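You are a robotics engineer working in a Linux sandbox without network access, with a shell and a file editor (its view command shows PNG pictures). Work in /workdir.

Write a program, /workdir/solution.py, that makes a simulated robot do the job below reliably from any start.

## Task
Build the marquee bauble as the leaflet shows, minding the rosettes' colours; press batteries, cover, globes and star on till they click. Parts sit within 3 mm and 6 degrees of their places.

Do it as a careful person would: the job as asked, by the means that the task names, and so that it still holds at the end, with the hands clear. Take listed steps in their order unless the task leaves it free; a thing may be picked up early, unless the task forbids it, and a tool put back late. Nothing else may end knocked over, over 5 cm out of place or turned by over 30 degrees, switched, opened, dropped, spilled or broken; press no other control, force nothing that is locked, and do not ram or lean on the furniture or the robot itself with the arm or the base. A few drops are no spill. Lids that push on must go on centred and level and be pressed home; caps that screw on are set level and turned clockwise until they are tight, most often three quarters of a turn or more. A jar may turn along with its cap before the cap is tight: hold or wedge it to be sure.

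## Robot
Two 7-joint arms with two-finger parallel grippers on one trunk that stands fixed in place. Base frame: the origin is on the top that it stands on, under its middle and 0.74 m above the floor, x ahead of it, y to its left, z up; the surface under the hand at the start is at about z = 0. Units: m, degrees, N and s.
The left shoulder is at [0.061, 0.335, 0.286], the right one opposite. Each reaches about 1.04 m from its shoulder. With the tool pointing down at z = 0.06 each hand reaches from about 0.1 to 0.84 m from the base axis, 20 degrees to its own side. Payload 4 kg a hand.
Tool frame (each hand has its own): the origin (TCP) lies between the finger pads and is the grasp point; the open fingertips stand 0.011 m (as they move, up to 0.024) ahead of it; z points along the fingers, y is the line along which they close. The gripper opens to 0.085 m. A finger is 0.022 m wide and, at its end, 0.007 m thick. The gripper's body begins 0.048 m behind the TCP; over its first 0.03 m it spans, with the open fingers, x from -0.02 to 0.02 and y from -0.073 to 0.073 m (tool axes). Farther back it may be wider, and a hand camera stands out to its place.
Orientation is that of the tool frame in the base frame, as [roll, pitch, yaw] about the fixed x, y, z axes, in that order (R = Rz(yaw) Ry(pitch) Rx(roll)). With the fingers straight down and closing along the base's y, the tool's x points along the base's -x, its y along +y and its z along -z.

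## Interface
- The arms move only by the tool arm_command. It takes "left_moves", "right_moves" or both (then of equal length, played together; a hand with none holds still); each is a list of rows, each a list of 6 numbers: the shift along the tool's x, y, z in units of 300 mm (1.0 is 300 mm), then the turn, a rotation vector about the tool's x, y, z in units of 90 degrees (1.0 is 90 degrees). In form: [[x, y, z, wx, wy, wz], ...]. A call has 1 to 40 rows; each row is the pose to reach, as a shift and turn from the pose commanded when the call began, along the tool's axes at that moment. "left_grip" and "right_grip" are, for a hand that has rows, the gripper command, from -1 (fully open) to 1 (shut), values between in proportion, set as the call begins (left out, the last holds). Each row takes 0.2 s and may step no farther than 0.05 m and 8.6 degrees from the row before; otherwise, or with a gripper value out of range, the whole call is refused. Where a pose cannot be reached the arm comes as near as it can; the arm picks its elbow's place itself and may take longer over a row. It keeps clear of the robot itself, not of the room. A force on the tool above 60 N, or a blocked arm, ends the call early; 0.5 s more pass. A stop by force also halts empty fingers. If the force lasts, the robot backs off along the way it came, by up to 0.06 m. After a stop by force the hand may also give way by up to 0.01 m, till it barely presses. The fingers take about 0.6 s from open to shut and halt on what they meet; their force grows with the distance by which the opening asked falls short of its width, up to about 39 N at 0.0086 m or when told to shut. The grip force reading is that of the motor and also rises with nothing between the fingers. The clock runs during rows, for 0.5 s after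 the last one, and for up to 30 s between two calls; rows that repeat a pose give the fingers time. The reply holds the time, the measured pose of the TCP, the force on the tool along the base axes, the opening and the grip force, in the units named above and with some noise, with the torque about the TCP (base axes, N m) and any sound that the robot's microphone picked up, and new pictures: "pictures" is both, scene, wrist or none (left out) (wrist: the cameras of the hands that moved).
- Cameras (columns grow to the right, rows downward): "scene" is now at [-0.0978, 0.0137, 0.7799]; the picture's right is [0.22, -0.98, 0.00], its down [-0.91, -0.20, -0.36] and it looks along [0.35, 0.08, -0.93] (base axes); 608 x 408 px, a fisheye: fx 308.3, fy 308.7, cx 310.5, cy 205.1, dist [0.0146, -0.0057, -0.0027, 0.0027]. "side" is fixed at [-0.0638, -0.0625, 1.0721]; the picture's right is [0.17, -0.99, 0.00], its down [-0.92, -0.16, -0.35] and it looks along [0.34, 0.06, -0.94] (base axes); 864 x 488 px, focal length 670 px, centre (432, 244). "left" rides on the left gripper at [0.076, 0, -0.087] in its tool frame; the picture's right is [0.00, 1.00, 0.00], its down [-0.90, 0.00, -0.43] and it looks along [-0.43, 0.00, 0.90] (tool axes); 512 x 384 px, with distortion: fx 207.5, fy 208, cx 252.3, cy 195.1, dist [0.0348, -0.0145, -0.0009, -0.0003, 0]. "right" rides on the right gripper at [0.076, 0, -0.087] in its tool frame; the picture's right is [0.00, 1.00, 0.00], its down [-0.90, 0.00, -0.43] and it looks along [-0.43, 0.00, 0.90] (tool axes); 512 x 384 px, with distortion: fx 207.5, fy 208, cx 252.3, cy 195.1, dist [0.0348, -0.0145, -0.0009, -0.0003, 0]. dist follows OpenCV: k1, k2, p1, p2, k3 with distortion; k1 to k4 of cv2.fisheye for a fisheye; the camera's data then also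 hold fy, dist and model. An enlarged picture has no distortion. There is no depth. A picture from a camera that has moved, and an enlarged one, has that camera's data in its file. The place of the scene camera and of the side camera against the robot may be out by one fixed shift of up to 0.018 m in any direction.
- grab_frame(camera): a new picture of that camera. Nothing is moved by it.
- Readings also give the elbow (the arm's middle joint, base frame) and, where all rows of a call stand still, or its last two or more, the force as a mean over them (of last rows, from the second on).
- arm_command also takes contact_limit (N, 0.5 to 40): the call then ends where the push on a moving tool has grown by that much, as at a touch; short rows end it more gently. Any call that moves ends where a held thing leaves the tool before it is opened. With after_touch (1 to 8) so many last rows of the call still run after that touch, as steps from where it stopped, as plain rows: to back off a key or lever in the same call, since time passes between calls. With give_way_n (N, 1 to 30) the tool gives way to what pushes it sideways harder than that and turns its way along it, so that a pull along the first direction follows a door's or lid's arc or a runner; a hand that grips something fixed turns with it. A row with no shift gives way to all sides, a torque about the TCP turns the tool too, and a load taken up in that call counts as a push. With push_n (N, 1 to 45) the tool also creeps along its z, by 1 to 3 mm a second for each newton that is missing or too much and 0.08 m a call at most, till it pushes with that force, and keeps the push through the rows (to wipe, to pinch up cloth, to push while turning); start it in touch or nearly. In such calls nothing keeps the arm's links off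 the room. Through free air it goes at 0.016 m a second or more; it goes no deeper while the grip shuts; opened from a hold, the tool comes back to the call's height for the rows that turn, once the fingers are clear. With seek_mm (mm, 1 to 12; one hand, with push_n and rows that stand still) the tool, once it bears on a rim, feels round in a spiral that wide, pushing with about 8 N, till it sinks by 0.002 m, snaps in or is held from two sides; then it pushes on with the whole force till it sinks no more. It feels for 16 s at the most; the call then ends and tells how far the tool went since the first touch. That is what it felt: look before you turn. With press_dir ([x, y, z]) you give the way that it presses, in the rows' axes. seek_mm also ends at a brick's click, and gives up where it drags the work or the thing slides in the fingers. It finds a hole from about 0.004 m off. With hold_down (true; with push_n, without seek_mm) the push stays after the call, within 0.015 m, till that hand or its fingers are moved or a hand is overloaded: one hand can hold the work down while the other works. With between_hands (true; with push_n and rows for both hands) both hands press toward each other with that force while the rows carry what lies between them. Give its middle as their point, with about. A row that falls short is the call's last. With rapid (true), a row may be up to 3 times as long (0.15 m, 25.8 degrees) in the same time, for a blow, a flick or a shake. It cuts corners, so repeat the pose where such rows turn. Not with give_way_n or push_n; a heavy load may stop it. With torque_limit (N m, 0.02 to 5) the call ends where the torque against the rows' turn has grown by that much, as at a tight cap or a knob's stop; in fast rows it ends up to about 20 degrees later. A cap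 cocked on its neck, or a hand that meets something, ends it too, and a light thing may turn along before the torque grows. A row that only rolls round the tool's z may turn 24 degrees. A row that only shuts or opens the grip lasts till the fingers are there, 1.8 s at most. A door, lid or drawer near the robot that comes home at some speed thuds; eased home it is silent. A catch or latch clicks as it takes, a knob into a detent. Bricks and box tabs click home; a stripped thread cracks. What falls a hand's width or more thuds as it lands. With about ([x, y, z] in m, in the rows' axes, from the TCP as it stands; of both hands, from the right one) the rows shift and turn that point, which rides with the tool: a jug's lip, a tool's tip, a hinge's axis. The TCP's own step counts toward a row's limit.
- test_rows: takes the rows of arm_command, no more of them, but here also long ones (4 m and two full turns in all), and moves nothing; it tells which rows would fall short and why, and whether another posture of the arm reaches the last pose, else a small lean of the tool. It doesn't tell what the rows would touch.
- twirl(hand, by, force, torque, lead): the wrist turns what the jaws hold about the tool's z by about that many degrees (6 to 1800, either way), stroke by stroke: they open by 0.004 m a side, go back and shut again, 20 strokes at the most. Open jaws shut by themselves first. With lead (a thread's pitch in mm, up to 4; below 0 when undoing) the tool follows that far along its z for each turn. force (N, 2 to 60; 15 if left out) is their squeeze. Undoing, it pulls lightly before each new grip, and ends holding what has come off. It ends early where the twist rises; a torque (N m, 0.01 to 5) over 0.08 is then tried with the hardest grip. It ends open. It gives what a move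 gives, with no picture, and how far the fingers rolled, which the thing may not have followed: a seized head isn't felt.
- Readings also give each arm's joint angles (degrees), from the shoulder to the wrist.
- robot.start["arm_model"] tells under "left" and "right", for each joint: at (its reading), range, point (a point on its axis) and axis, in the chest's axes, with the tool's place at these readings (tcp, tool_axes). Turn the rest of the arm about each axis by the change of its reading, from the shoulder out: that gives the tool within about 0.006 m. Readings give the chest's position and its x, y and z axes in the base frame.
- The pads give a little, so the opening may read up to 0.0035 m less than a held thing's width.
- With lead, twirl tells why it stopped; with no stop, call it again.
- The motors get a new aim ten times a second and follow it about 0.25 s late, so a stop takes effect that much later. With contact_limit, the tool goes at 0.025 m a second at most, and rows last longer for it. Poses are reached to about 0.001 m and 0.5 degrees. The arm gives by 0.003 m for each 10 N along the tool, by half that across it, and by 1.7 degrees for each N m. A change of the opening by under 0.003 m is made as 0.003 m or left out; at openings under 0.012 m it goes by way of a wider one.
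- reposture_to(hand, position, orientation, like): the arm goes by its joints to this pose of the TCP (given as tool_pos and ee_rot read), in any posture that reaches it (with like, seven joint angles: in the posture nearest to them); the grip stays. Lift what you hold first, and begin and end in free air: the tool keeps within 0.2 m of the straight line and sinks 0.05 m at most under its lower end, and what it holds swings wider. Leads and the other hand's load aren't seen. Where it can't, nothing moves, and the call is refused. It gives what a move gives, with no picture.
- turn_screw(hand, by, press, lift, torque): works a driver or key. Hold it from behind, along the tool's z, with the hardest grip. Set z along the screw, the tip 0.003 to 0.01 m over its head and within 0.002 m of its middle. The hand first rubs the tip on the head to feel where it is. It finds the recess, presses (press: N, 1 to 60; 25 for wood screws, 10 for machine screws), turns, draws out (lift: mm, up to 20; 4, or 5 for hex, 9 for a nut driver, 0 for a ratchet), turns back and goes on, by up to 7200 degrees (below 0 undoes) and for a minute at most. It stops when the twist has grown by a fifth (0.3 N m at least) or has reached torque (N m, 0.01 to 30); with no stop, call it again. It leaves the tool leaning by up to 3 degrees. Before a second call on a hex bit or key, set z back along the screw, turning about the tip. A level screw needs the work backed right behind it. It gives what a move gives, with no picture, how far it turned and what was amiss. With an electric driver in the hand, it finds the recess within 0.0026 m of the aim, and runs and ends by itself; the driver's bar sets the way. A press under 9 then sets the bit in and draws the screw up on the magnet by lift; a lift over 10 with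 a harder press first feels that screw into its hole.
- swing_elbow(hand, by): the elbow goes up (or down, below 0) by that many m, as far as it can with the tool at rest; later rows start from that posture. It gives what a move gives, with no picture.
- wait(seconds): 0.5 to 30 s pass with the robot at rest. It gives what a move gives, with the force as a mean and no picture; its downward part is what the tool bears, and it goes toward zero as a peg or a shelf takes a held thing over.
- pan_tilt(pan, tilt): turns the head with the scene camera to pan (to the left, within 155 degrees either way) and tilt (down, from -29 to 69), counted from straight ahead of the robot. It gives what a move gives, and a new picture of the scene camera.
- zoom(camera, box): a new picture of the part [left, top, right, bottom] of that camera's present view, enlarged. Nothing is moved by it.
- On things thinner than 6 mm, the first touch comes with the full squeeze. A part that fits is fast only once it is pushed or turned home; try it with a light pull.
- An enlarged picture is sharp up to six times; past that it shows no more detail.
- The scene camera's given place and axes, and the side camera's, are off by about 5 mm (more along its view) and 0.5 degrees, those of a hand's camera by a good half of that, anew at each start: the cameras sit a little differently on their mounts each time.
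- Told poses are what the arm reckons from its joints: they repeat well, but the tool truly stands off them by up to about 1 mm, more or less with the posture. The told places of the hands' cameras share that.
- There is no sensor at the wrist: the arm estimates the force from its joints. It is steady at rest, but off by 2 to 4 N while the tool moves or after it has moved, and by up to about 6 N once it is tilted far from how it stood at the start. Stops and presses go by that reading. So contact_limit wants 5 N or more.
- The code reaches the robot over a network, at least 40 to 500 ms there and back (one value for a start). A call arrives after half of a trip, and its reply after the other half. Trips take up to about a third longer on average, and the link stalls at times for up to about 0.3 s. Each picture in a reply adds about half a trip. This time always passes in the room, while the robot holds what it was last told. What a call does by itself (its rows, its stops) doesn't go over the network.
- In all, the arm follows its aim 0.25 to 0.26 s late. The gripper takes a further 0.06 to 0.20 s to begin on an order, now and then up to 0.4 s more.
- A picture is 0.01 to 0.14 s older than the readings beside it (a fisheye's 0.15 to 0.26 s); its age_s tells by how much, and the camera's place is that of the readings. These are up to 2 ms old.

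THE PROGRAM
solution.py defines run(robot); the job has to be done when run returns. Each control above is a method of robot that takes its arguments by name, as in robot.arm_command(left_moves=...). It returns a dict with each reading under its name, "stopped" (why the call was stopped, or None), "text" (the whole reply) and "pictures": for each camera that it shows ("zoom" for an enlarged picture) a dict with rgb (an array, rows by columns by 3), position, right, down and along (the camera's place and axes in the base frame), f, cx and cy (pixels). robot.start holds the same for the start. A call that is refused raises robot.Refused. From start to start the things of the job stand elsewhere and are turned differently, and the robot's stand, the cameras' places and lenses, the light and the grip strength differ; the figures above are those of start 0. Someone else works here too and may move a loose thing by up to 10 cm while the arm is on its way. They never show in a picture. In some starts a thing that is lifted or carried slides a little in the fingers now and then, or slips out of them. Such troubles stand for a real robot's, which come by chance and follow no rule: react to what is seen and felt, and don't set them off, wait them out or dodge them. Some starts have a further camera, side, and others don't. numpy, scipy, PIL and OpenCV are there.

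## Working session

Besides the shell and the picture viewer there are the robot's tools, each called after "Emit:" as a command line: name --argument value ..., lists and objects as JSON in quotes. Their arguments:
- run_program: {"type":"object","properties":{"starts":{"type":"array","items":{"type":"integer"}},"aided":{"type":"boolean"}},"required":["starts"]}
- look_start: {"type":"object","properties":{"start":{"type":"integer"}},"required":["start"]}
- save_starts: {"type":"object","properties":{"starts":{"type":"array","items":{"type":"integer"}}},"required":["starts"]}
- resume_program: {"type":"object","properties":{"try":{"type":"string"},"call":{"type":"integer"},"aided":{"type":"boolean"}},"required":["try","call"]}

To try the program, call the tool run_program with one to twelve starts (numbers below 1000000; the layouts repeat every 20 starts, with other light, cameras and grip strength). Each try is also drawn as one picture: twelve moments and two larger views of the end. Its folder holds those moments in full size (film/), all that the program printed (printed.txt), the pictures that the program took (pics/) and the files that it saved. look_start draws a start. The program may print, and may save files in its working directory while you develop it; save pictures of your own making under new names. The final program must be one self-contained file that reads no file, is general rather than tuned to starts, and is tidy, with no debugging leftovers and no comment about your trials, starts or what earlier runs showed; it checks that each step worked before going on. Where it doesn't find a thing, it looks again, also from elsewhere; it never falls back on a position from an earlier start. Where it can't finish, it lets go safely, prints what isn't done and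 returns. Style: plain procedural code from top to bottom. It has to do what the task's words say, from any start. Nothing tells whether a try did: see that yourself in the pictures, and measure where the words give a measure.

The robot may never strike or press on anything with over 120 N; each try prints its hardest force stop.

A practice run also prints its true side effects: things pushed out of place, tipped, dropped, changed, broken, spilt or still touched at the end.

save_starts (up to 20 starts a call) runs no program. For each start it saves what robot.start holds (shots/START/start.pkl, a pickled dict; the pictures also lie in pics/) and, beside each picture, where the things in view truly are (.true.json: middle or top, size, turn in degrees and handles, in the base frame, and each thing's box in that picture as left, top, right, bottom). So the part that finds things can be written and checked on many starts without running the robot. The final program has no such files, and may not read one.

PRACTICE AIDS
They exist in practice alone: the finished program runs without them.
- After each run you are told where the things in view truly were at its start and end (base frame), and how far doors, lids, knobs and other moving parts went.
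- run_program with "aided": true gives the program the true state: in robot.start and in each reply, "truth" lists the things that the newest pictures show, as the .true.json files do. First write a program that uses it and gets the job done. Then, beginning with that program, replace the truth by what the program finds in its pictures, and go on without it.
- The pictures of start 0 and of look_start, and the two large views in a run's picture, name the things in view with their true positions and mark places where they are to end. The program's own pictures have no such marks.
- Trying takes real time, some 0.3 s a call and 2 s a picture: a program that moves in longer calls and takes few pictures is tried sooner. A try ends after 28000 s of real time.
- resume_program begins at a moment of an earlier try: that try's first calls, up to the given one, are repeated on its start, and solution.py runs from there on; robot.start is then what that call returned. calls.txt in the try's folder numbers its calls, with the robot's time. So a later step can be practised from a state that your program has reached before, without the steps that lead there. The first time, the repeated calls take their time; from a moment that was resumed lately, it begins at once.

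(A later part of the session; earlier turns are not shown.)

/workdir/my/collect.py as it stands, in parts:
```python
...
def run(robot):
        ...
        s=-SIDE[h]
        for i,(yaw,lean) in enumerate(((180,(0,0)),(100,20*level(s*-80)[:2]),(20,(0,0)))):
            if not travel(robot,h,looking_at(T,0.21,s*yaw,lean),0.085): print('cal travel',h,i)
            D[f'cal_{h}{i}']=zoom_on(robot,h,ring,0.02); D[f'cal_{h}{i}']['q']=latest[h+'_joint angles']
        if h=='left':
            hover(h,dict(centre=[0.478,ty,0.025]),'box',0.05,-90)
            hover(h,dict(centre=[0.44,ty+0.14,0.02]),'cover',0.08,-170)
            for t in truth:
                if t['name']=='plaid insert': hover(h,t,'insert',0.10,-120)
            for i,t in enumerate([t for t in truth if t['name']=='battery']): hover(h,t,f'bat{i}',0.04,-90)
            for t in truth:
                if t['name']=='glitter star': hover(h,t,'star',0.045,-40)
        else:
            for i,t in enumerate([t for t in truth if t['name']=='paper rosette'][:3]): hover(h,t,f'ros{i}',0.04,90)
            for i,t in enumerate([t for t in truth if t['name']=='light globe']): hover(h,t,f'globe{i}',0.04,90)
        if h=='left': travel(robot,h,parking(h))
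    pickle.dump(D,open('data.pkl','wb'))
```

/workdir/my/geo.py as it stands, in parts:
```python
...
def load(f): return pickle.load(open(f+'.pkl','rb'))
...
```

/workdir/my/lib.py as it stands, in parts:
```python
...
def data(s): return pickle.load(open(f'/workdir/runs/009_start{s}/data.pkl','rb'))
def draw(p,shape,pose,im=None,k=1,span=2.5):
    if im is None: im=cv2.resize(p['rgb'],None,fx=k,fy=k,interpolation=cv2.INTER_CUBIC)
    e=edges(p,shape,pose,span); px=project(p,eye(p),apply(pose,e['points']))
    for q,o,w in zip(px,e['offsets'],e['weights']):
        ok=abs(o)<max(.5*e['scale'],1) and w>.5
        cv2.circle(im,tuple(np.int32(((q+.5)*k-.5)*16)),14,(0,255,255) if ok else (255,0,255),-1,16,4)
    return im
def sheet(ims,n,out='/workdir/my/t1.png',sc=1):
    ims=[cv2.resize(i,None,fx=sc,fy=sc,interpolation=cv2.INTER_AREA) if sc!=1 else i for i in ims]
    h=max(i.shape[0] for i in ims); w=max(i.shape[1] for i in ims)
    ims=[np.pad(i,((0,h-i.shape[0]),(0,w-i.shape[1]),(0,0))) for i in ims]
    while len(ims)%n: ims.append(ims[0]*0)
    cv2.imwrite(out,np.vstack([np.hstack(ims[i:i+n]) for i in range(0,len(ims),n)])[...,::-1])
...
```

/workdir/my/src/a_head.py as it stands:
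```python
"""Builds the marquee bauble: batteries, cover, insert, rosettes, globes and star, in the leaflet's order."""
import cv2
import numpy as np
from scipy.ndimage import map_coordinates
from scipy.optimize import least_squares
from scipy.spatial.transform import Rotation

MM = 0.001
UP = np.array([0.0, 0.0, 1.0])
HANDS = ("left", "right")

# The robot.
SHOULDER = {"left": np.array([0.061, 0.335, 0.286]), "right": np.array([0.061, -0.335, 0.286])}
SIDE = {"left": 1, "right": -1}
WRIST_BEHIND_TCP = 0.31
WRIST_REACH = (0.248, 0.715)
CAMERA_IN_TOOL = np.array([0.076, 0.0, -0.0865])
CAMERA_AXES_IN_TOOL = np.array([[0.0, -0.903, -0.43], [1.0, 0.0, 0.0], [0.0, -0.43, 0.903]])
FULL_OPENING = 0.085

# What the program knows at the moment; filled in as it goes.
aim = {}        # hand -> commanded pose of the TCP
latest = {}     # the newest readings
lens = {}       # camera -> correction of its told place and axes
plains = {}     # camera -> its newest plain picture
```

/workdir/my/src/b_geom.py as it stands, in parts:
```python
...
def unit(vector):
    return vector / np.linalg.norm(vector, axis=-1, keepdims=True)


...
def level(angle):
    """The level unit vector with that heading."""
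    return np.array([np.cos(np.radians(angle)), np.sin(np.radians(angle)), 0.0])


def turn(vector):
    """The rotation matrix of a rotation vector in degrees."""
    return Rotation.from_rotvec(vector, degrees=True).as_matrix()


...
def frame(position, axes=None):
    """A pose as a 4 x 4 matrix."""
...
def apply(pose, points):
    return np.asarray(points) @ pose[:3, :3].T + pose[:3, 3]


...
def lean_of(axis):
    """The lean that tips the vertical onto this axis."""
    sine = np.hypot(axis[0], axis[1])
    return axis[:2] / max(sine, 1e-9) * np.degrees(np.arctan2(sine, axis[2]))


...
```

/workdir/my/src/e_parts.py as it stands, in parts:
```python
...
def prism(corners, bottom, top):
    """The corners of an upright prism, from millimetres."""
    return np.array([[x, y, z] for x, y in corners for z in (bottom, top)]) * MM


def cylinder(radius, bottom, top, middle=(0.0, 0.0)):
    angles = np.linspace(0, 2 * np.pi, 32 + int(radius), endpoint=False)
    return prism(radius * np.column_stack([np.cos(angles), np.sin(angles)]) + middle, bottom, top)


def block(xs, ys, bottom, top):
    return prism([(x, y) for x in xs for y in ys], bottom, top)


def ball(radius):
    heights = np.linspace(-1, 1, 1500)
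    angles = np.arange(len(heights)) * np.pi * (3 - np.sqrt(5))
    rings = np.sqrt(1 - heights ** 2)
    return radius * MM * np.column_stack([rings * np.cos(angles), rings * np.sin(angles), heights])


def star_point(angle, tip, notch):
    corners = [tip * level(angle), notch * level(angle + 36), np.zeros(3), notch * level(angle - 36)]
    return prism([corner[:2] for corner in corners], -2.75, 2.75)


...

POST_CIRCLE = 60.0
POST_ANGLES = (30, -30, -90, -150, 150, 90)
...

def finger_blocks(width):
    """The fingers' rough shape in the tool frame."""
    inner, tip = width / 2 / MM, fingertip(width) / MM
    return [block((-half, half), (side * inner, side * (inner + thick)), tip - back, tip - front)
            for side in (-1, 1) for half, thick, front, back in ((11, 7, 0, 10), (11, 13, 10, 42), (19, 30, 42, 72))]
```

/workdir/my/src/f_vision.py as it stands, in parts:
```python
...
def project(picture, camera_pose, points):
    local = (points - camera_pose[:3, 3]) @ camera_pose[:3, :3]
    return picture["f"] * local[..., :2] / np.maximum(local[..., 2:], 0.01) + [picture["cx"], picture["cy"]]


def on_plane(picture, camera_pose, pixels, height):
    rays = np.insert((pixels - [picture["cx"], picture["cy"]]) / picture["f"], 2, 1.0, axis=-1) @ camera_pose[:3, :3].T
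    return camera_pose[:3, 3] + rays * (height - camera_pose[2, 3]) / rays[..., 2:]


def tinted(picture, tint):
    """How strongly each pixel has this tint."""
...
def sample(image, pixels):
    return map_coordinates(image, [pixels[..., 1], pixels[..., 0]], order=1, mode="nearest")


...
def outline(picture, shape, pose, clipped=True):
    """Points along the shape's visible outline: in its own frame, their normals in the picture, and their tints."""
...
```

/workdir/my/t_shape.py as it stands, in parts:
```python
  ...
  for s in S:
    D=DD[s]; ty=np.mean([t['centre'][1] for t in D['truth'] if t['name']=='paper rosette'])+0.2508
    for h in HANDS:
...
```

View /workdir/my/t1.png

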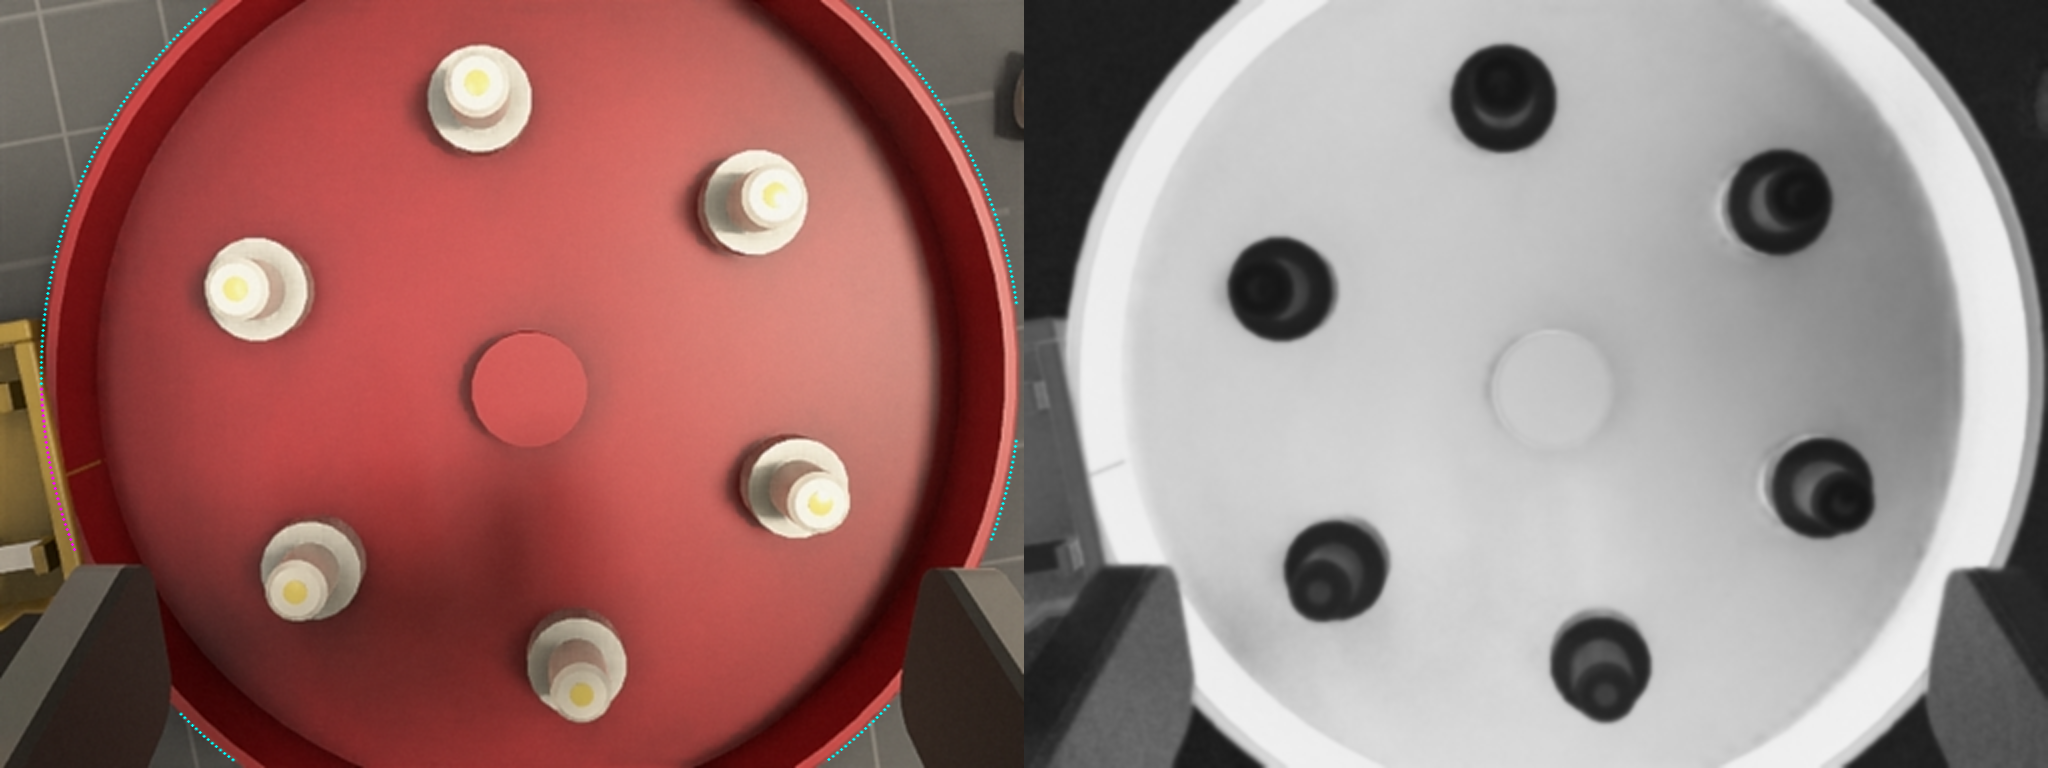

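```bash
cd /workdir/my; python3 - <<'E'
s=open('src/e_parts.py').read()
s=s.replace('''def star_point(angle, tip, notch):
    corners = [tip * level(angle), notch * level(angle + 36), np.zeros(3), notch * level(angle - 36)]
    return prism([corner[:2] for corner in corners], -2.75, 2.75)
''','''def disc(radius, height, middle=(0.0, 0.0)):
    return cylinder(radius, height - 0.05, height, middle)


def star_point(angle, tip, notch):
    corners = [tip * level(angle), notch * level(angle + 36), np.zeros(3), notch * level(angle - 36)]
    return prism([corner[:2] for corner in corners], -0.7, 0)
''')
a=s.index('POST_CIRCLE = '); b=s.index('def finger_blocks')
s=s[:a]+'''# The tray's frame: on the table under its middle, x towards the battery box. Sizes are in millimetres.
POST_ANGLES = (30, -30, -90, -150, 150, 90)
POSTS = [60 * level(angle)[:2] for angle in POST_ANGLES]
BOX_AHEAD = 126.8
BOX_SIDES = ((BOX_AHEAD - 34, BOX_AHEAD + 34), (-31, 31))

# Each thing as convex pieces in its own frame. Later pieces hide earlier ones; those without a tint only hide.
SHAPES = {
    "tray": [("gold", block(*BOX_SIDES, 6.3, 33)), ("red", cylinder(96.1, 6, 29.1)),
             ("gold", block(*BOX_SIDES, 31, 33))],
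    "posts": [piece for post in POSTS for piece in
              (("light", disc(10.4, 18, post)), (None, cylinder(6.6, 18, 33, post)), ("gold", disc(2.2, 34, post)))],
    "battery": [("blue", cylinder(7.15, -24.2, 24.2)[:, [2, 0, 1]])],
    "cover": [("gold", block((-34, 34), (-28.4, 28.4), -2.5, 0)), ("gold", block((-19, 19), (-7, 7), 0, 10))],
    "insert": [("light", disc(91, 0))] + [("dark", disc(6.85, 0, post)) for post in POSTS]
              + [("wood", cylinder(8.75, 0, 17))],
    "red rosette": [("red", cylinder(20, -2, 2))],
    "green rosette": [("green", cylinder(19.85, -2, 2))],
    "gold rosette": [("gold", cylinder(20, -2, 2))],
    "globe": [("any", ball(13.5)), ("any", cylinder(9.05, -19.5, -9))],
    "star": [("gold", star_point(angle, 24.9, 13.6)) for angle in range(0, 360, 72)],
}

# How a thing lies about: its usual height, its tilt, and the turn after which it looks the same (0: any turn).
RESTS = {"tray": (0, 0, 360), "battery": (13.2, 0, 180), "cover": (14, 0, 180), "insert": (13, 0, 60),
         "red rosette": (15.5, 0, 0), "green rosette": (15.5, 0, 0), "gold rosette": (15.5, 0, 0),
         "globe": (17.5, 78, 360), "star": (16, 0, 72)}

# Shares of red, green and blue in a thing's colour, and a point of it that shows the colour.
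COLOURS = {"battery": (0.2, 0.36, 0.44), "cover": (0.46, 0.37, 0.17), "star": (0.46, 0.36, 0.18),
           "red rosette": (0.58, 0.21, 0.21), "green rosette": (0.26, 0.44, 0.3), "gold rosette": (0.48, 0.36, 0.16),
           "globe": (0.35, 0.335, 0.315), "insert": (0.35, 0.335, 0.315), "tray": (0.55, 0.23, 0.22)}


'''+s[b:]
open('src/e_parts.py','w').write(s)
E
cat > src/g_search.py <<'E'


# ---------------------------------------------------------------- finding things in a picture

def size_of(name):
    return max(np.linalg.norm(corners, axis=1).max() for _, corners in SHAPES[name])


def resting(name, point, yaw):
    return frame(point, turn(UP * yaw) @ turn([0, RESTS[name][1], 0]))


def facing(vectors, tint):
    """Edge directions as complex numbers; for the tint "any", both ways of an edge are the same."""
    return vectors * np.exp(1j * np.angle(vectors)) if tint == "any" else vectors


def hunches(picture, name, middle, reach):
    """Rough poses within reach of the middle where the picture's edges resemble the thing's outline."""
    camera_pose, shape, cell = eye(picture), SHAPES[name], min(size_of(name) / 15, 5 * MM)
    distance = np.linalg.norm(middle - camera_pose[:3, 3])
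    half, rim = int(min(reach, distance / 8) / cell) + 1, int(1.8 * size_of(name) / cell)
    steps = np.arange(-half - rim, half + rim + 1) * cell
    grid = np.stack(np.meshgrid(steps, steps, [0.0], indexing="ij"), axis=-1)[:, :, 0]
    blur = 0.7 * cell * picture["f"] / distance
    images = {tint: cv2.GaussianBlur(tinted(picture, tint), (0, 0), blur) for tint, _ in shape}
    count, found = int(reach / (2 * half * cell) + 0.45), []
    for offset in np.ndindex(2 * count + 1, 2 * count + 1):
        centre = middle + np.append(np.array(offset) - count, 0) * 2 * half * cell
        pixels = project(picture, camera_pose, centre + grid)
        shown = np.all((pixels > 1) & (pixels < np.array(picture["rgb"].shape[1::-1]) - 2), axis=-1)
        if not shown[rim:-rim, rim:-rim].any():
            continue
        spectra = {}
        for tint, image in images.items():
            rise_x, rise_y = np.gradient(sample(image, pixels))
            slope = -(rise_x + 1j * rise_y) * shown
            spectra[tint] = np.fft.fft2(facing(slope, tint) / (np.abs(slope) + 0.012))
        yaws, scores = np.arange(0, max(RESTS[name][2], 1), 12), []
        for yaw in yaws:
            pose = resting(name, centre, yaw)
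            points, normals, tints, _ = outline(picture, shape, pose, clipped=False)
            marks = project(picture, camera_pose, apply(pose, points))
            here, on = (on_plane(picture, camera_pose, marks + part * normals[:, ::-1] * [1, -1], centre[2]) - centre
                        for part in (0, 1))
            outward = unit(on - here) @ [-1j, 1, 0]
            cells = np.round(here[:, :2] / cell).astype(int)
            total = 0
            for tint, spectrum in spectra.items():
                pattern = np.zeros(spectrum.shape, complex)
                np.add.at(pattern, tuple(cells[tints == tint].T), facing(outward[tints == tint], tint))
                total = total + spectrum * np.conj(np.fft.fft2(pattern))
            scores.append(np.fft.ifft2(total).real / len(points))
        best = np.max(scores, axis=0)
        peaks = (best == maximum_filter(best, 9)) & (best > 0.22)
        for row, column in np.argwhere(peaks[rim:-rim, rim:-rim]) + rim:
            yaw = yaws[np.argmax(np.array(scores)[:, row, column])]
            found.append((best[row, column], resting(name, centre + grid[row, column], yaw)))
    return sorted(found, key=lambda entry: -entry[0])


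def colour_gap(picture, name, pose):
    """How far the colour inside the outline is from the thing's own."""
    points = outline(picture, SHAPES[name], pose, clipped=False)[0]
    pixels = project(picture, eye(picture), apply(pose, 0.7 * points))
    colour = np.median([sample(picture["rgb"][..., number], pixels) + 12.0 for number in range(3)], axis=1)
    return np.abs(colour / colour.sum() - COLOURS[name]).max()
E
sed -i 's/from scipy.ndimage import map_coordinates/from scipy.ndimage import map_coordinates, maximum_filter/' src/a_head.py
cat > t_find.py <<'E'
from lib import *
import time
names=sys.argv[1:]
tn={'battery':'battery','insert':'plaid insert','globe':'light globe','star':'glitter star'}
for name in names:
  name=name.replace('_',' ')
  for s in S:
    D=data(s); t=time.time(); T=[np.array(x['centre']) for x in D['truth'] if x['name']==tn.get(name,'paper rosette' if 'ros' in name else '')]
    R=[]
    for i,y in enumerate((.36,0,-.36)):
        p=D[f'tile{i}']
        for sc,pose in hunches(p,name,np.array([.35,y,RESTS[name][0]*MM]),.3)[:10]:
            ps,q=fit([p],SHAPES[name],pose,(9,9,3,5,5,20),spans=(8,4,2) if size_of(name)>.04 else (4,2,1.5))
            d=min([np.linalg.norm((ps[:3,3]-c)[:2]) for c in T]+[9])
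            R.append((q,sc,colour_gap(p,name,ps),d,*ps[:2,3]))
    R=np.array(sorted(R,reverse=True)).reshape(-1,6); good=R[:,3]<.02
    if T:
        best=[max([tuple(r[:3]) for r in R if np.linalg.norm(r[4:]-c[:2])<.02 and r[2]<.09]+[(0,0,0)]) for c in T]
        bad=R[~good&(R[:,2]<.09)][:2]
        print(name,s,f'{time.time()-t:.1f}s',' '.join('%.2f/%.2f/%.2f'%b for b in best if b[0] or 'ros' not in name),'| false',' '.join('%.2f/%.2f/%.2f@%.2f,%.2f'%(*b[:3],*b[4:]) for b in bad))
    else: print(name,s,f'{time.time()-t:.1f}s',' '.join('%.2f/%.2f/%.2f@%.2f,%.2f'%(*b[:3],*b[4:]) for b in R[:4]))
E
(python3 t_find.py tray cover battery insert star > o1.txt &  python3 t_find.py globe red_rosette green_rosette gold_rosette > o2.txt; wait); cat o1.txt o2.txt
```

```text
tray 0 4.1s 0.88/0.26/0.19@0.47,-0.01 0.88/0.23/0.19@0.47,-0.01 0.83/0.82/0.01@0.36,-0.02 0.39/0.31/0.18@0.60,-0.02
tray 2 3.7s 0.96/0.63/0.01@0.36,-0.12 0.94/0.83/0.02@0.36,-0.12 0.88/0.24/0.17@0.49,0.01 0.88/0.22/0.17@0.49,0.01
tray 4 4.1s 0.84/0.82/0.02@0.36,-0.00 0.50/0.26/0.16@0.39,0.05 0.50/0.24/0.17@0.40,0.07 0.46/0.32/0.18@0.60,-0.01
tray 5 3.8s 0.97/0.64/0.01@0.35,-0.12 0.95/0.84/0.01@0.35,-0.12 0.79/0.27/0.18@0.48,0.00 0.79/0.25/0.18@0.48,0.00
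tray 7 4.4s 0.99/0.42/0.02@0.34,0.07 0.90/0.83/0.02@0.34,0.07 0.44/0.30/0.10@0.45,0.08 0.40/0.27/0.17@0.56,0.07
tray 10 3.7s 0.84/0.82/0.01@0.36,-0.03 0.46/0.25/0.20@0.33,0.11 0.46/0.32/0.18@0.60,-0.03 0.36/0.27/0.14@0.59,0.11
tray 12 4.4s 0.85/0.81/0.01@0.34,-0.02 0.72/0.26/0.18@0.46,-0.00 0.72/0.26/0.18@0.45,-0.00 0.61/0.23/0.17@0.46,0.02
tray 15 4.2s 0.99/0.48/0.01@0.36,0.10 0.95/0.81/0.02@0.35,0.09 0.39/0.31/0.19@0.60,0.10 0.32/0.25/0.20@0.51,0.23
tray 16 3.9s 0.98/0.53/0.02@0.34,-0.11 0.95/0.81/0.02@0.34,-0.11 0.40/0.31/0.19@0.48,-0.24 0.38/0.29/0.18@0.60,-0.11
tray 17 4.4s 0.84/0.83/0.03@0.35,-0.01 0.68/0.27/0.22@0.46,0.01 0.60/0.24/0.20@0.46,0.01 0.56/0.24/0.20@0.47,0.03
cover 0 2.2s 1.00/0.78/0.01@0.47,0.12 0.99/0.79/0.01@0.47,0.12 0.73/0.75/0.01@0.50,-0.02 0.64/0.33/0.14@0.46,0.36
cover 2 2.1s 1.00/0.78/0.00@0.47,0.03 0.73/0.74/0.01@0.50,-0.12 0.73/0.75/0.01@0.50,-0.12 0.57/0.36/0.14@0.43,0.20
cover 4 2.1s 0.99/0.79/0.00@0.45,0.18 0.98/0.78/0.01@0.45,0.18 0.74/0.76/0.01@0.50,-0.01 0.69/0.29/0.05@0.42,0.28
cover 5 2.2s 1.00/0.80/0.01@0.39,0.02 0.75/0.77/0.01@0.49,-0.12 0.73/0.77/0.02@0.49,-0.12 0.70/0.34/0.15@0.42,0.28
cover 7 2.3s 1.00/0.34/0.01@0.48,0.08 0.99/0.82/0.01@0.45,0.22 0.99/0.81/0.01@0.45,0.21 0.74/0.76/0.01@0.48,0.08
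cover 10 2.1s 1.00/0.79/0.00@0.47,0.12 0.98/0.79/0.00@0.46,0.12 0.73/0.75/0.02@0.50,-0.02 0.59/0.33/0.14@0.51,0.30
cover 12 2.1s 1.00/0.79/0.02@0.45,0.13 0.99/0.80/0.02@0.45,0.13 0.99/0.79/0.02@0.45,0.13 0.76/0.74/0.02@0.48,-0.02
cover 15 2.2s 1.00/0.51/0.01@0.50,0.10 0.99/0.78/0.01@0.40,0.28 0.99/0.49/0.01@0.41,0.28 0.74/0.75/0.02@0.50,0.09
cover 16 2.1s 1.00/0.78/0.00@0.45,0.04 0.74/0.72/0.02@0.48,-0.12 0.74/0.72/0.02@0.48,-0.12 0.73/0.56/0.02@0.48,-0.12
cover 17 2.1s 1.00/0.82/0.02@0.46,0.14 1.00/0.81/0.02@0.46,0.14 0.74/0.78/0.02@0.49,-0.00 0.56/0.27/0.08@0.41,0.27
battery 0 5.7s 0.98/0.75/0.03 1.00/0.74/0.03 | false 0.62/0.71/0.05@0.27,-0.58 0.62/0.64/0.05@0.33,-0.61
battery 2 4.4s 0.98/0.73/0.03 1.00/0.73/0.03 | false 0.62/0.69/0.05@0.30,-0.69 0.50/0.64/0.05@0.27,-0.68
battery 4 8.1s 0.98/0.75/0.02 1.00/0.74/0.02 | false 0.66/0.54/0.05@0.35,-0.59 0.65/0.73/0.04@0.29,-0.56
battery 5 9.5s 1.00/0.72/0.02 1.00/0.75/0.01 | false 0.63/0.67/0.04@0.28,-0.69 0.57/0.63/0.04@0.30,-0.69
battery 7 5.9s 0.92/0.70/0.02 0.95/0.73/0.01 | false 0.52/0.65/0.03@0.27,-0.49 0.52/0.61/0.03@0.31,-0.50
battery 10 5.7s 0.95/0.72/0.02 0.99/0.70/0.02 | false 0.67/0.53/0.04@0.36,-0.62 0.63/0.66/0.04@0.29,-0.59
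battery 12 5.6s 0.98/0.76/0.03 1.00/0.75/0.03 | false 0.65/0.64/0.06@0.32,-0.60 0.60/0.71/0.06@0.24,-0.57
battery 15 3.9s 0.97/0.73/0.02 0.95/0.74/0.01 | false 0.53/0.60/0.04@0.23,-0.45 0.51/0.66/0.04@0.21,-0.38
battery 16 6.9s 1.00/0.73/0.03 1.00/0.72/0.04 | false 0.56/0.68/0.05@0.27,-0.68 0.54/0.64/0.05@0.24,-0.67
battery 17 4.0s 0.96/0.73/0.00 0.97/0.72/0.00 | false 0.67/0.63/0.03@0.33,-0.59 0.60/0.54/0.03@0.35,-0.60
insert 0 2.1s 0.84/0.53/0.01 | false 0.25/0.24/0.02@0.61,-0.14 0.24/0.24/0.02@0.64,-0.16
insert 2 1.9s 0.94/0.73/0.01 | false 0.24/0.24/0.02@0.63,-0.19 0.21/0.23/0.02@0.62,-0.05
insert 4 1.9s 0.82/0.49/0.01 | false 0.27/0.23/0.02@0.62,-0.14 0.27/0.27/0.02@0.63,-0.02
insert 5 1.8s 0.91/0.41/0.00 | false 0.21/0.23/0.01@0.61,-0.26 0.17/0.27/0.01@0.61,-0.38
insert 7 2.1s 0.88/0.53/0.01 | false 0.27/0.24/0.00@0.61,0.06 0.27/0.27/0.01@0.60,0.20
insert 10 2.0s 0.76/0.24/0.00 | false 0.28/0.27/0.02@0.62,0.09 0.26/0.27/0.02@0.63,-0.05
insert 12 2.1s 0.85/0.25/0.01 | false 0.26/0.25/0.03@0.62,-0.15 0.23/0.24/0.03@0.62,-0.03
insert 15 1.9s 0.88/0.63/0.01 | false 0.29/0.23/0.00@0.63,0.11 0.25/0.23/0.01@0.61,0.25
insert 16 1.9s 0.90/0.47/0.01 | false 0.27/0.26/0.02@0.60,0.01 0.22/0.22/0.02@0.60,-0.23
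insert 17 1.8s 0.75/0.47/0.02 | false 0.23/0.23/0.01@0.63,-0.18 0.20/0.22/0.01@0.63,-0.18
star 0 2.5s 0.98/0.71/0.02 | false 0.45/0.27/0.09@0.63,-0.15 0.39/0.27/0.08@0.60,0.13
star 2 2.5s 0.99/0.65/0.00 | false 0.41/0.31/0.00@0.65,-0.18 0.40/0.30/0.02@0.64,-0.19
star 4 2.6s 1.00/0.72/0.00 | false 0.45/0.32/0.01@0.47,0.16 0.43/0.27/0.08@0.59,0.14
star 5 2.1s 0.87/0.54/0.09 | false 0.38/0.33/0.01@0.46,-0.12 0.37/0.32/0.02@0.63,-0.15
star 7 2.8s 0.00/0.00/0.00 | false 0.61/0.63/0.01@0.32,0.30 0.42/0.25/0.01@0.46,0.09
star 10 2.3s 0.98/0.60/0.04 | false 0.41/0.27/0.07@0.63,-0.17 0.40/0.32/0.06@0.44,0.24
star 12 2.6s 0.97/0.62/0.04 | false 0.38/0.27/0.08@0.58,0.13 0.37/0.33/0.01@0.63,-0.03
star 15 2.6s 0.84/0.71/0.01 | false 0.40/0.36/0.02@0.64,0.11 0.37/0.36/0.01@0.64,0.11
star 16 3.4s 0.54/0.65/0.03 | false 0.39/0.31/0.01@0.62,-0.14 0.37/0.33/0.01@0.45,-0.11
star 17 2.5s 1.00/0.74/0.02 | false 0.33/0.34/0.03@0.64,-0.05 0.30/0.25/0.04@0.45,0.16
globe 0 7.4s 1.00/0.92/0.02 0.00/0.00/0.00 0.90/0.89/0.02 0.84/0.70/0.02 1.00/0.87/0.02 1.00/0.89/0.02 | false 0.78/0.56/0.02@0.45,0.28 0.74/0.71/0.04@0.60,-0.04
globe 2 6.8s 1.00/0.87/0.01 1.00/0.92/0.01 0.00/0.00/0.00 1.00/0.84/0.01 0.85/0.65/0.01 1.00/0.83/0.01 | false 0.79/0.67/0.02@0.36,-0.18 0.78/0.67/0.02@0.58,-0.28
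globe 4 7.5s 1.00/0.92/0.02 0.00/0.00/0.00 0.00/0.00/0.00 0.96/0.76/0.02 0.78/0.69/0.01 1.00/0.85/0.02 | false 0.80/0.61/0.04@0.58,0.16 0.76/0.62/0.03@0.69,-0.17
globe 5 7.3s 0.00/0.00/0.00 0.00/0.00/0.00 1.00/0.79/0.01 0.98/0.90/0.01 1.00/0.81/0.01 1.00/0.88/0.01 | false 0.76/0.49/0.01@0.44,0.18 0.74/0.65/0.03@0.59,-0.15
globe 7 7.5s 1.00/0.91/0.01 1.00/0.83/0.01 1.00/0.88/0.01 0.86/0.83/0.01 0.94/0.88/0.01 0.88/0.80/0.01 | false 0.79/0.65/0.03@0.39,0.10 0.77/0.63/0.03@0.34,0.13
globe 10 9.3s 1.00/0.89/0.01 0.85/0.81/0.02 0.93/0.70/0.01 0.49/0.60/0.01 0.56/0.62/0.02 1.00/0.85/0.01 | false 0.73/0.48/0.03@0.59,0.13 0.72/0.63/0.04@0.59,-0.05
globe 12 8.7s 0.95/0.86/0.02 1.00/0.92/0.02 0.98/0.77/0.02 1.00/0.90/0.02 0.00/0.00/0.00 0.91/0.85/0.02 | false 0.82/0.51/0.03@0.70,0.12 0.77/0.64/0.04@0.58,-0.04
globe 15 7.3s 0.95/0.82/0.01 1.00/0.88/0.01 1.00/0.90/0.00 0.00/0.00/0.00 1.00/0.91/0.00 1.00/0.88/0.00 | false 0.79/0.62/0.01@0.59,0.14 0.77/0.61/0.00@0.35,0.45
globe 16 8.3s 0.00/0.00/0.00 0.00/0.00/0.00 0.82/0.67/0.02 1.00/0.89/0.02 1.00/0.89/0.02 1.00/0.87/0.02 | false 0.83/0.45/0.06@0.44,0.26 0.77/0.66/0.03@0.39,-0.14
globe 17 8.6s 0.98/0.76/0.01 0.92/0.71/0.01 0.00/0.00/0.00 0.98/0.83/0.01 0.89/0.83/0.01 1.00/0.91/0.01 | false 0.78/0.63/0.01@0.59,-0.06 0.77/0.61/0.01@0.42,0.28
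red rosette 0 4.6s 1.00/0.82/0.01 1.00/0.81/0.01 | false 0.31/0.31/0.01@0.43,0.03 0.28/0.30/0.00@0.43,-0.08
red rosette 2 2.1s 1.00/0.81/0.00 1.00/0.80/0.00 | false 0.34/0.30/0.09@0.45,-0.14 0.31/0.31/0.01@0.42,-0.18
red rosette 4 2.6s 1.00/0.82/0.00 1.00/0.81/0.00 | false 0.34/0.28/0.08@0.44,-0.03 0.29/0.30/0.01@0.42,-0.06
red rosette 5 3.0s 1.00/0.81/0.01 1.00/0.81/0.01 | false 0.33/0.29/0.08@0.43,-0.15 0.31/0.31/0.01@0.41,-0.18
red rosette 7 3.6s 1.00/0.83/0.02 1.00/0.83/0.02 | false 0.47/0.27/0.06@0.43,0.10 0.36/0.26/0.05@0.26,0.09
red rosette 10 3.7s 1.00/0.81/0.00 1.00/0.81/0.00 | false 0.33/0.29/0.08@0.44,-0.05 0.33/0.31/0.02@0.42,0.03
red rosette 12 3.8s 1.00/0.81/0.01 1.00/0.79/0.01 | false 0.30/0.30/0.01@0.41,-0.07 0.29/0.30/0.01@0.41,0.04
red rosette 15 4.5s 1.00/0.82/0.02 1.00/0.81/0.01 | false 0.33/0.31/0.02@0.42,0.15 0.31/0.29/0.09@0.44,0.12
red rosette 16 3.1s 1.00/0.80/0.01 1.00/0.80/0.00 | false 0.29/0.31/0.00@0.40,-0.17 0.27/0.31/0.01@0.40,-0.17
red rosette 17 2.8s 1.00/0.83/0.02 1.00/0.81/0.02 | false 0.34/0.28/0.07@0.44,-0.03 0.28/0.31/0.02@0.42,-0.06
green rosette 0 6.8s 1.00/0.76/0.02 1.00/0.76/0.02 | false 
green rosette 2 2.6s 1.00/0.75/0.02 1.00/0.74/0.02 | false 
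green rosette 4 5.4s 1.00/0.78/0.01 1.00/0.77/0.02 | false 
green rosette 5 3.5s 1.00/0.76/0.01 1.00/0.76/0.01 | false 
green rosette 7 2.9s 1.00/0.77/0.00 1.00/0.75/0.00 | false 
green rosette 10 3.9s 1.00/0.75/0.01 1.00/0.76/0.01 | false 
green rosette 12 4.7s 1.00/0.79/0.03 1.00/0.78/0.03 | false 
green rosette 15 4.6s 1.00/0.78/0.01 1.00/0.76/0.01 | false 
green rosette 16 4.4s 1.00/0.76/0.02 1.00/0.75/0.02 | false 
green rosette 17 3.4s 1.00/0.76/0.01 1.00/0.75/0.01 | false 
gold rosette 0 2.7s 1.00/0.75/0.00 1.00/0.78/0.00 | false 0.35/0.33/0.01@0.48,-0.04 0.33/0.34/0.02@0.51,-0.04
gold rosette 2 2.4s 1.00/0.75/0.01 1.00/0.75/0.00 | false 0.40/0.33/0.02@0.48,-0.14 0.38/0.34/0.02@0.51,-0.11
gold rosette 4 2.4s 1.00/0.79/0.00 | false 1.00/0.77/0.00@0.47,-0.32 0.36/0.32/0.01@0.51,0.01
gold rosette 5 1.8s 1.00/0.77/0.01 1.00/0.79/0.01 | false 0.36/0.36/0.02@0.50,-0.11 0.36/0.35/0.02@0.50,-0.11
gold rosette 7 2.8s  | false 1.00/0.80/0.02@0.39,-0.10 1.00/0.79/0.02@0.46,-0.25
gold rosette 10 2.4s 1.00/0.75/0.01 1.00/0.78/0.01 | false 0.37/0.25/0.07@0.71,-0.68 0.34/0.35/0.01@0.51,-0.04
gold rosette 12 2.7s 1.00/0.78/0.01 | false 1.00/0.76/0.01@0.38,-0.19 1.00/0.74/0.01@0.45,-0.33
gold rosette 15 2.5s 1.00/0.80/0.01 1.00/0.80/0.01 | false 0.39/0.44/0.03@0.17,0.38 0.38/0.35/0.03@0.43,0.27
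gold rosette 16 2.4s 1.00/0.43/0.00 | false 1.00/0.75/0.00@0.38,-0.28 1.00/0.71/0.00@0.45,-0.43
gold rosette 17 2.2s 1.00/0.78/0.03 1.00/0.80/0.02 | false 0.38/0.35/0.04@0.47,-0.02 0.35/0.36/0.04@0.49,0.15
```

```bash
cd /workdir/my; cat > t_x.py <<'E'
from lib import *
cal=pickle.load(open('cal.pkl','rb')); ims=[]
for s in (7,10,16,5):
    D=data(s); lens['left'],pose=cal[s,'left']; p=D['star']; t=p['truth']
    hs=hunches(p,'star',np.r_[t['centre'][:2],.016],.04)
    ps,q=fit([p],SHAPES['star'],hs[0][1],(9,9,4,9,9,20)); print(s,hs[0][0],q,ps[:3,3]/MM,t,lean_of(ps[:3,2]))
    ims+=[draw(p,SHAPES['star'],ps)[40:340,100:400],np.dstack([np.uint8(np.clip(tinted(p,'gold')*900+20,0,255))]*3)[40:340,100:400]]
sheet(ims,4,sc=1.3)
E
python3 t_x.py
```

```text
7 0.6458952016216906 0.8019102639408605 [336.76 319.08  27.06] {'name': 'glitter star', 'centre': [0.332, 0.322, 0.013], 'size': [0.046, 0.043, 0.014], 'yaw': 49.0, 'tilt': 0, 'foot_top_z': [0.006, 0.02]} [ 5.27 -4.9 ]
10 0.6072163919029216 0.8672759491129182 [118.5   -8.19  16.71] {'name': 'glitter star', 'centre': [0.12, -0.006, 0.007], 'size': [0.046, 0.043, 0.014], 'yaw': -35.0, 'tilt': 0, 'foot_top_z': [0.0, 0.014]} [0.18 1.15]
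16 0.7266161042960615 0.6359136087232794 [224.06 124.2   20.32] {'name': 'glitter star', 'centre': [0.22, 0.126, 0.009], 'size': [0.046, 0.043, 0.014], 'yaw': 87.0, 'tilt': 15, 'foot_top_z': [-0.003, 0.022]} [-6.15 -3.48]
5 0.7455465743984491 0.9998608669723341 [198.58 -35.18  14.94] {'name': 'glitter star', 'centre': [0.196, -0.036, 0.007], 'size': [0.046, 0.043, 0.014], 'yaw': 136.0, 'tilt': 0, 'foot_top_z': [0.0, 0.014]} [-0.21  0.22]
```

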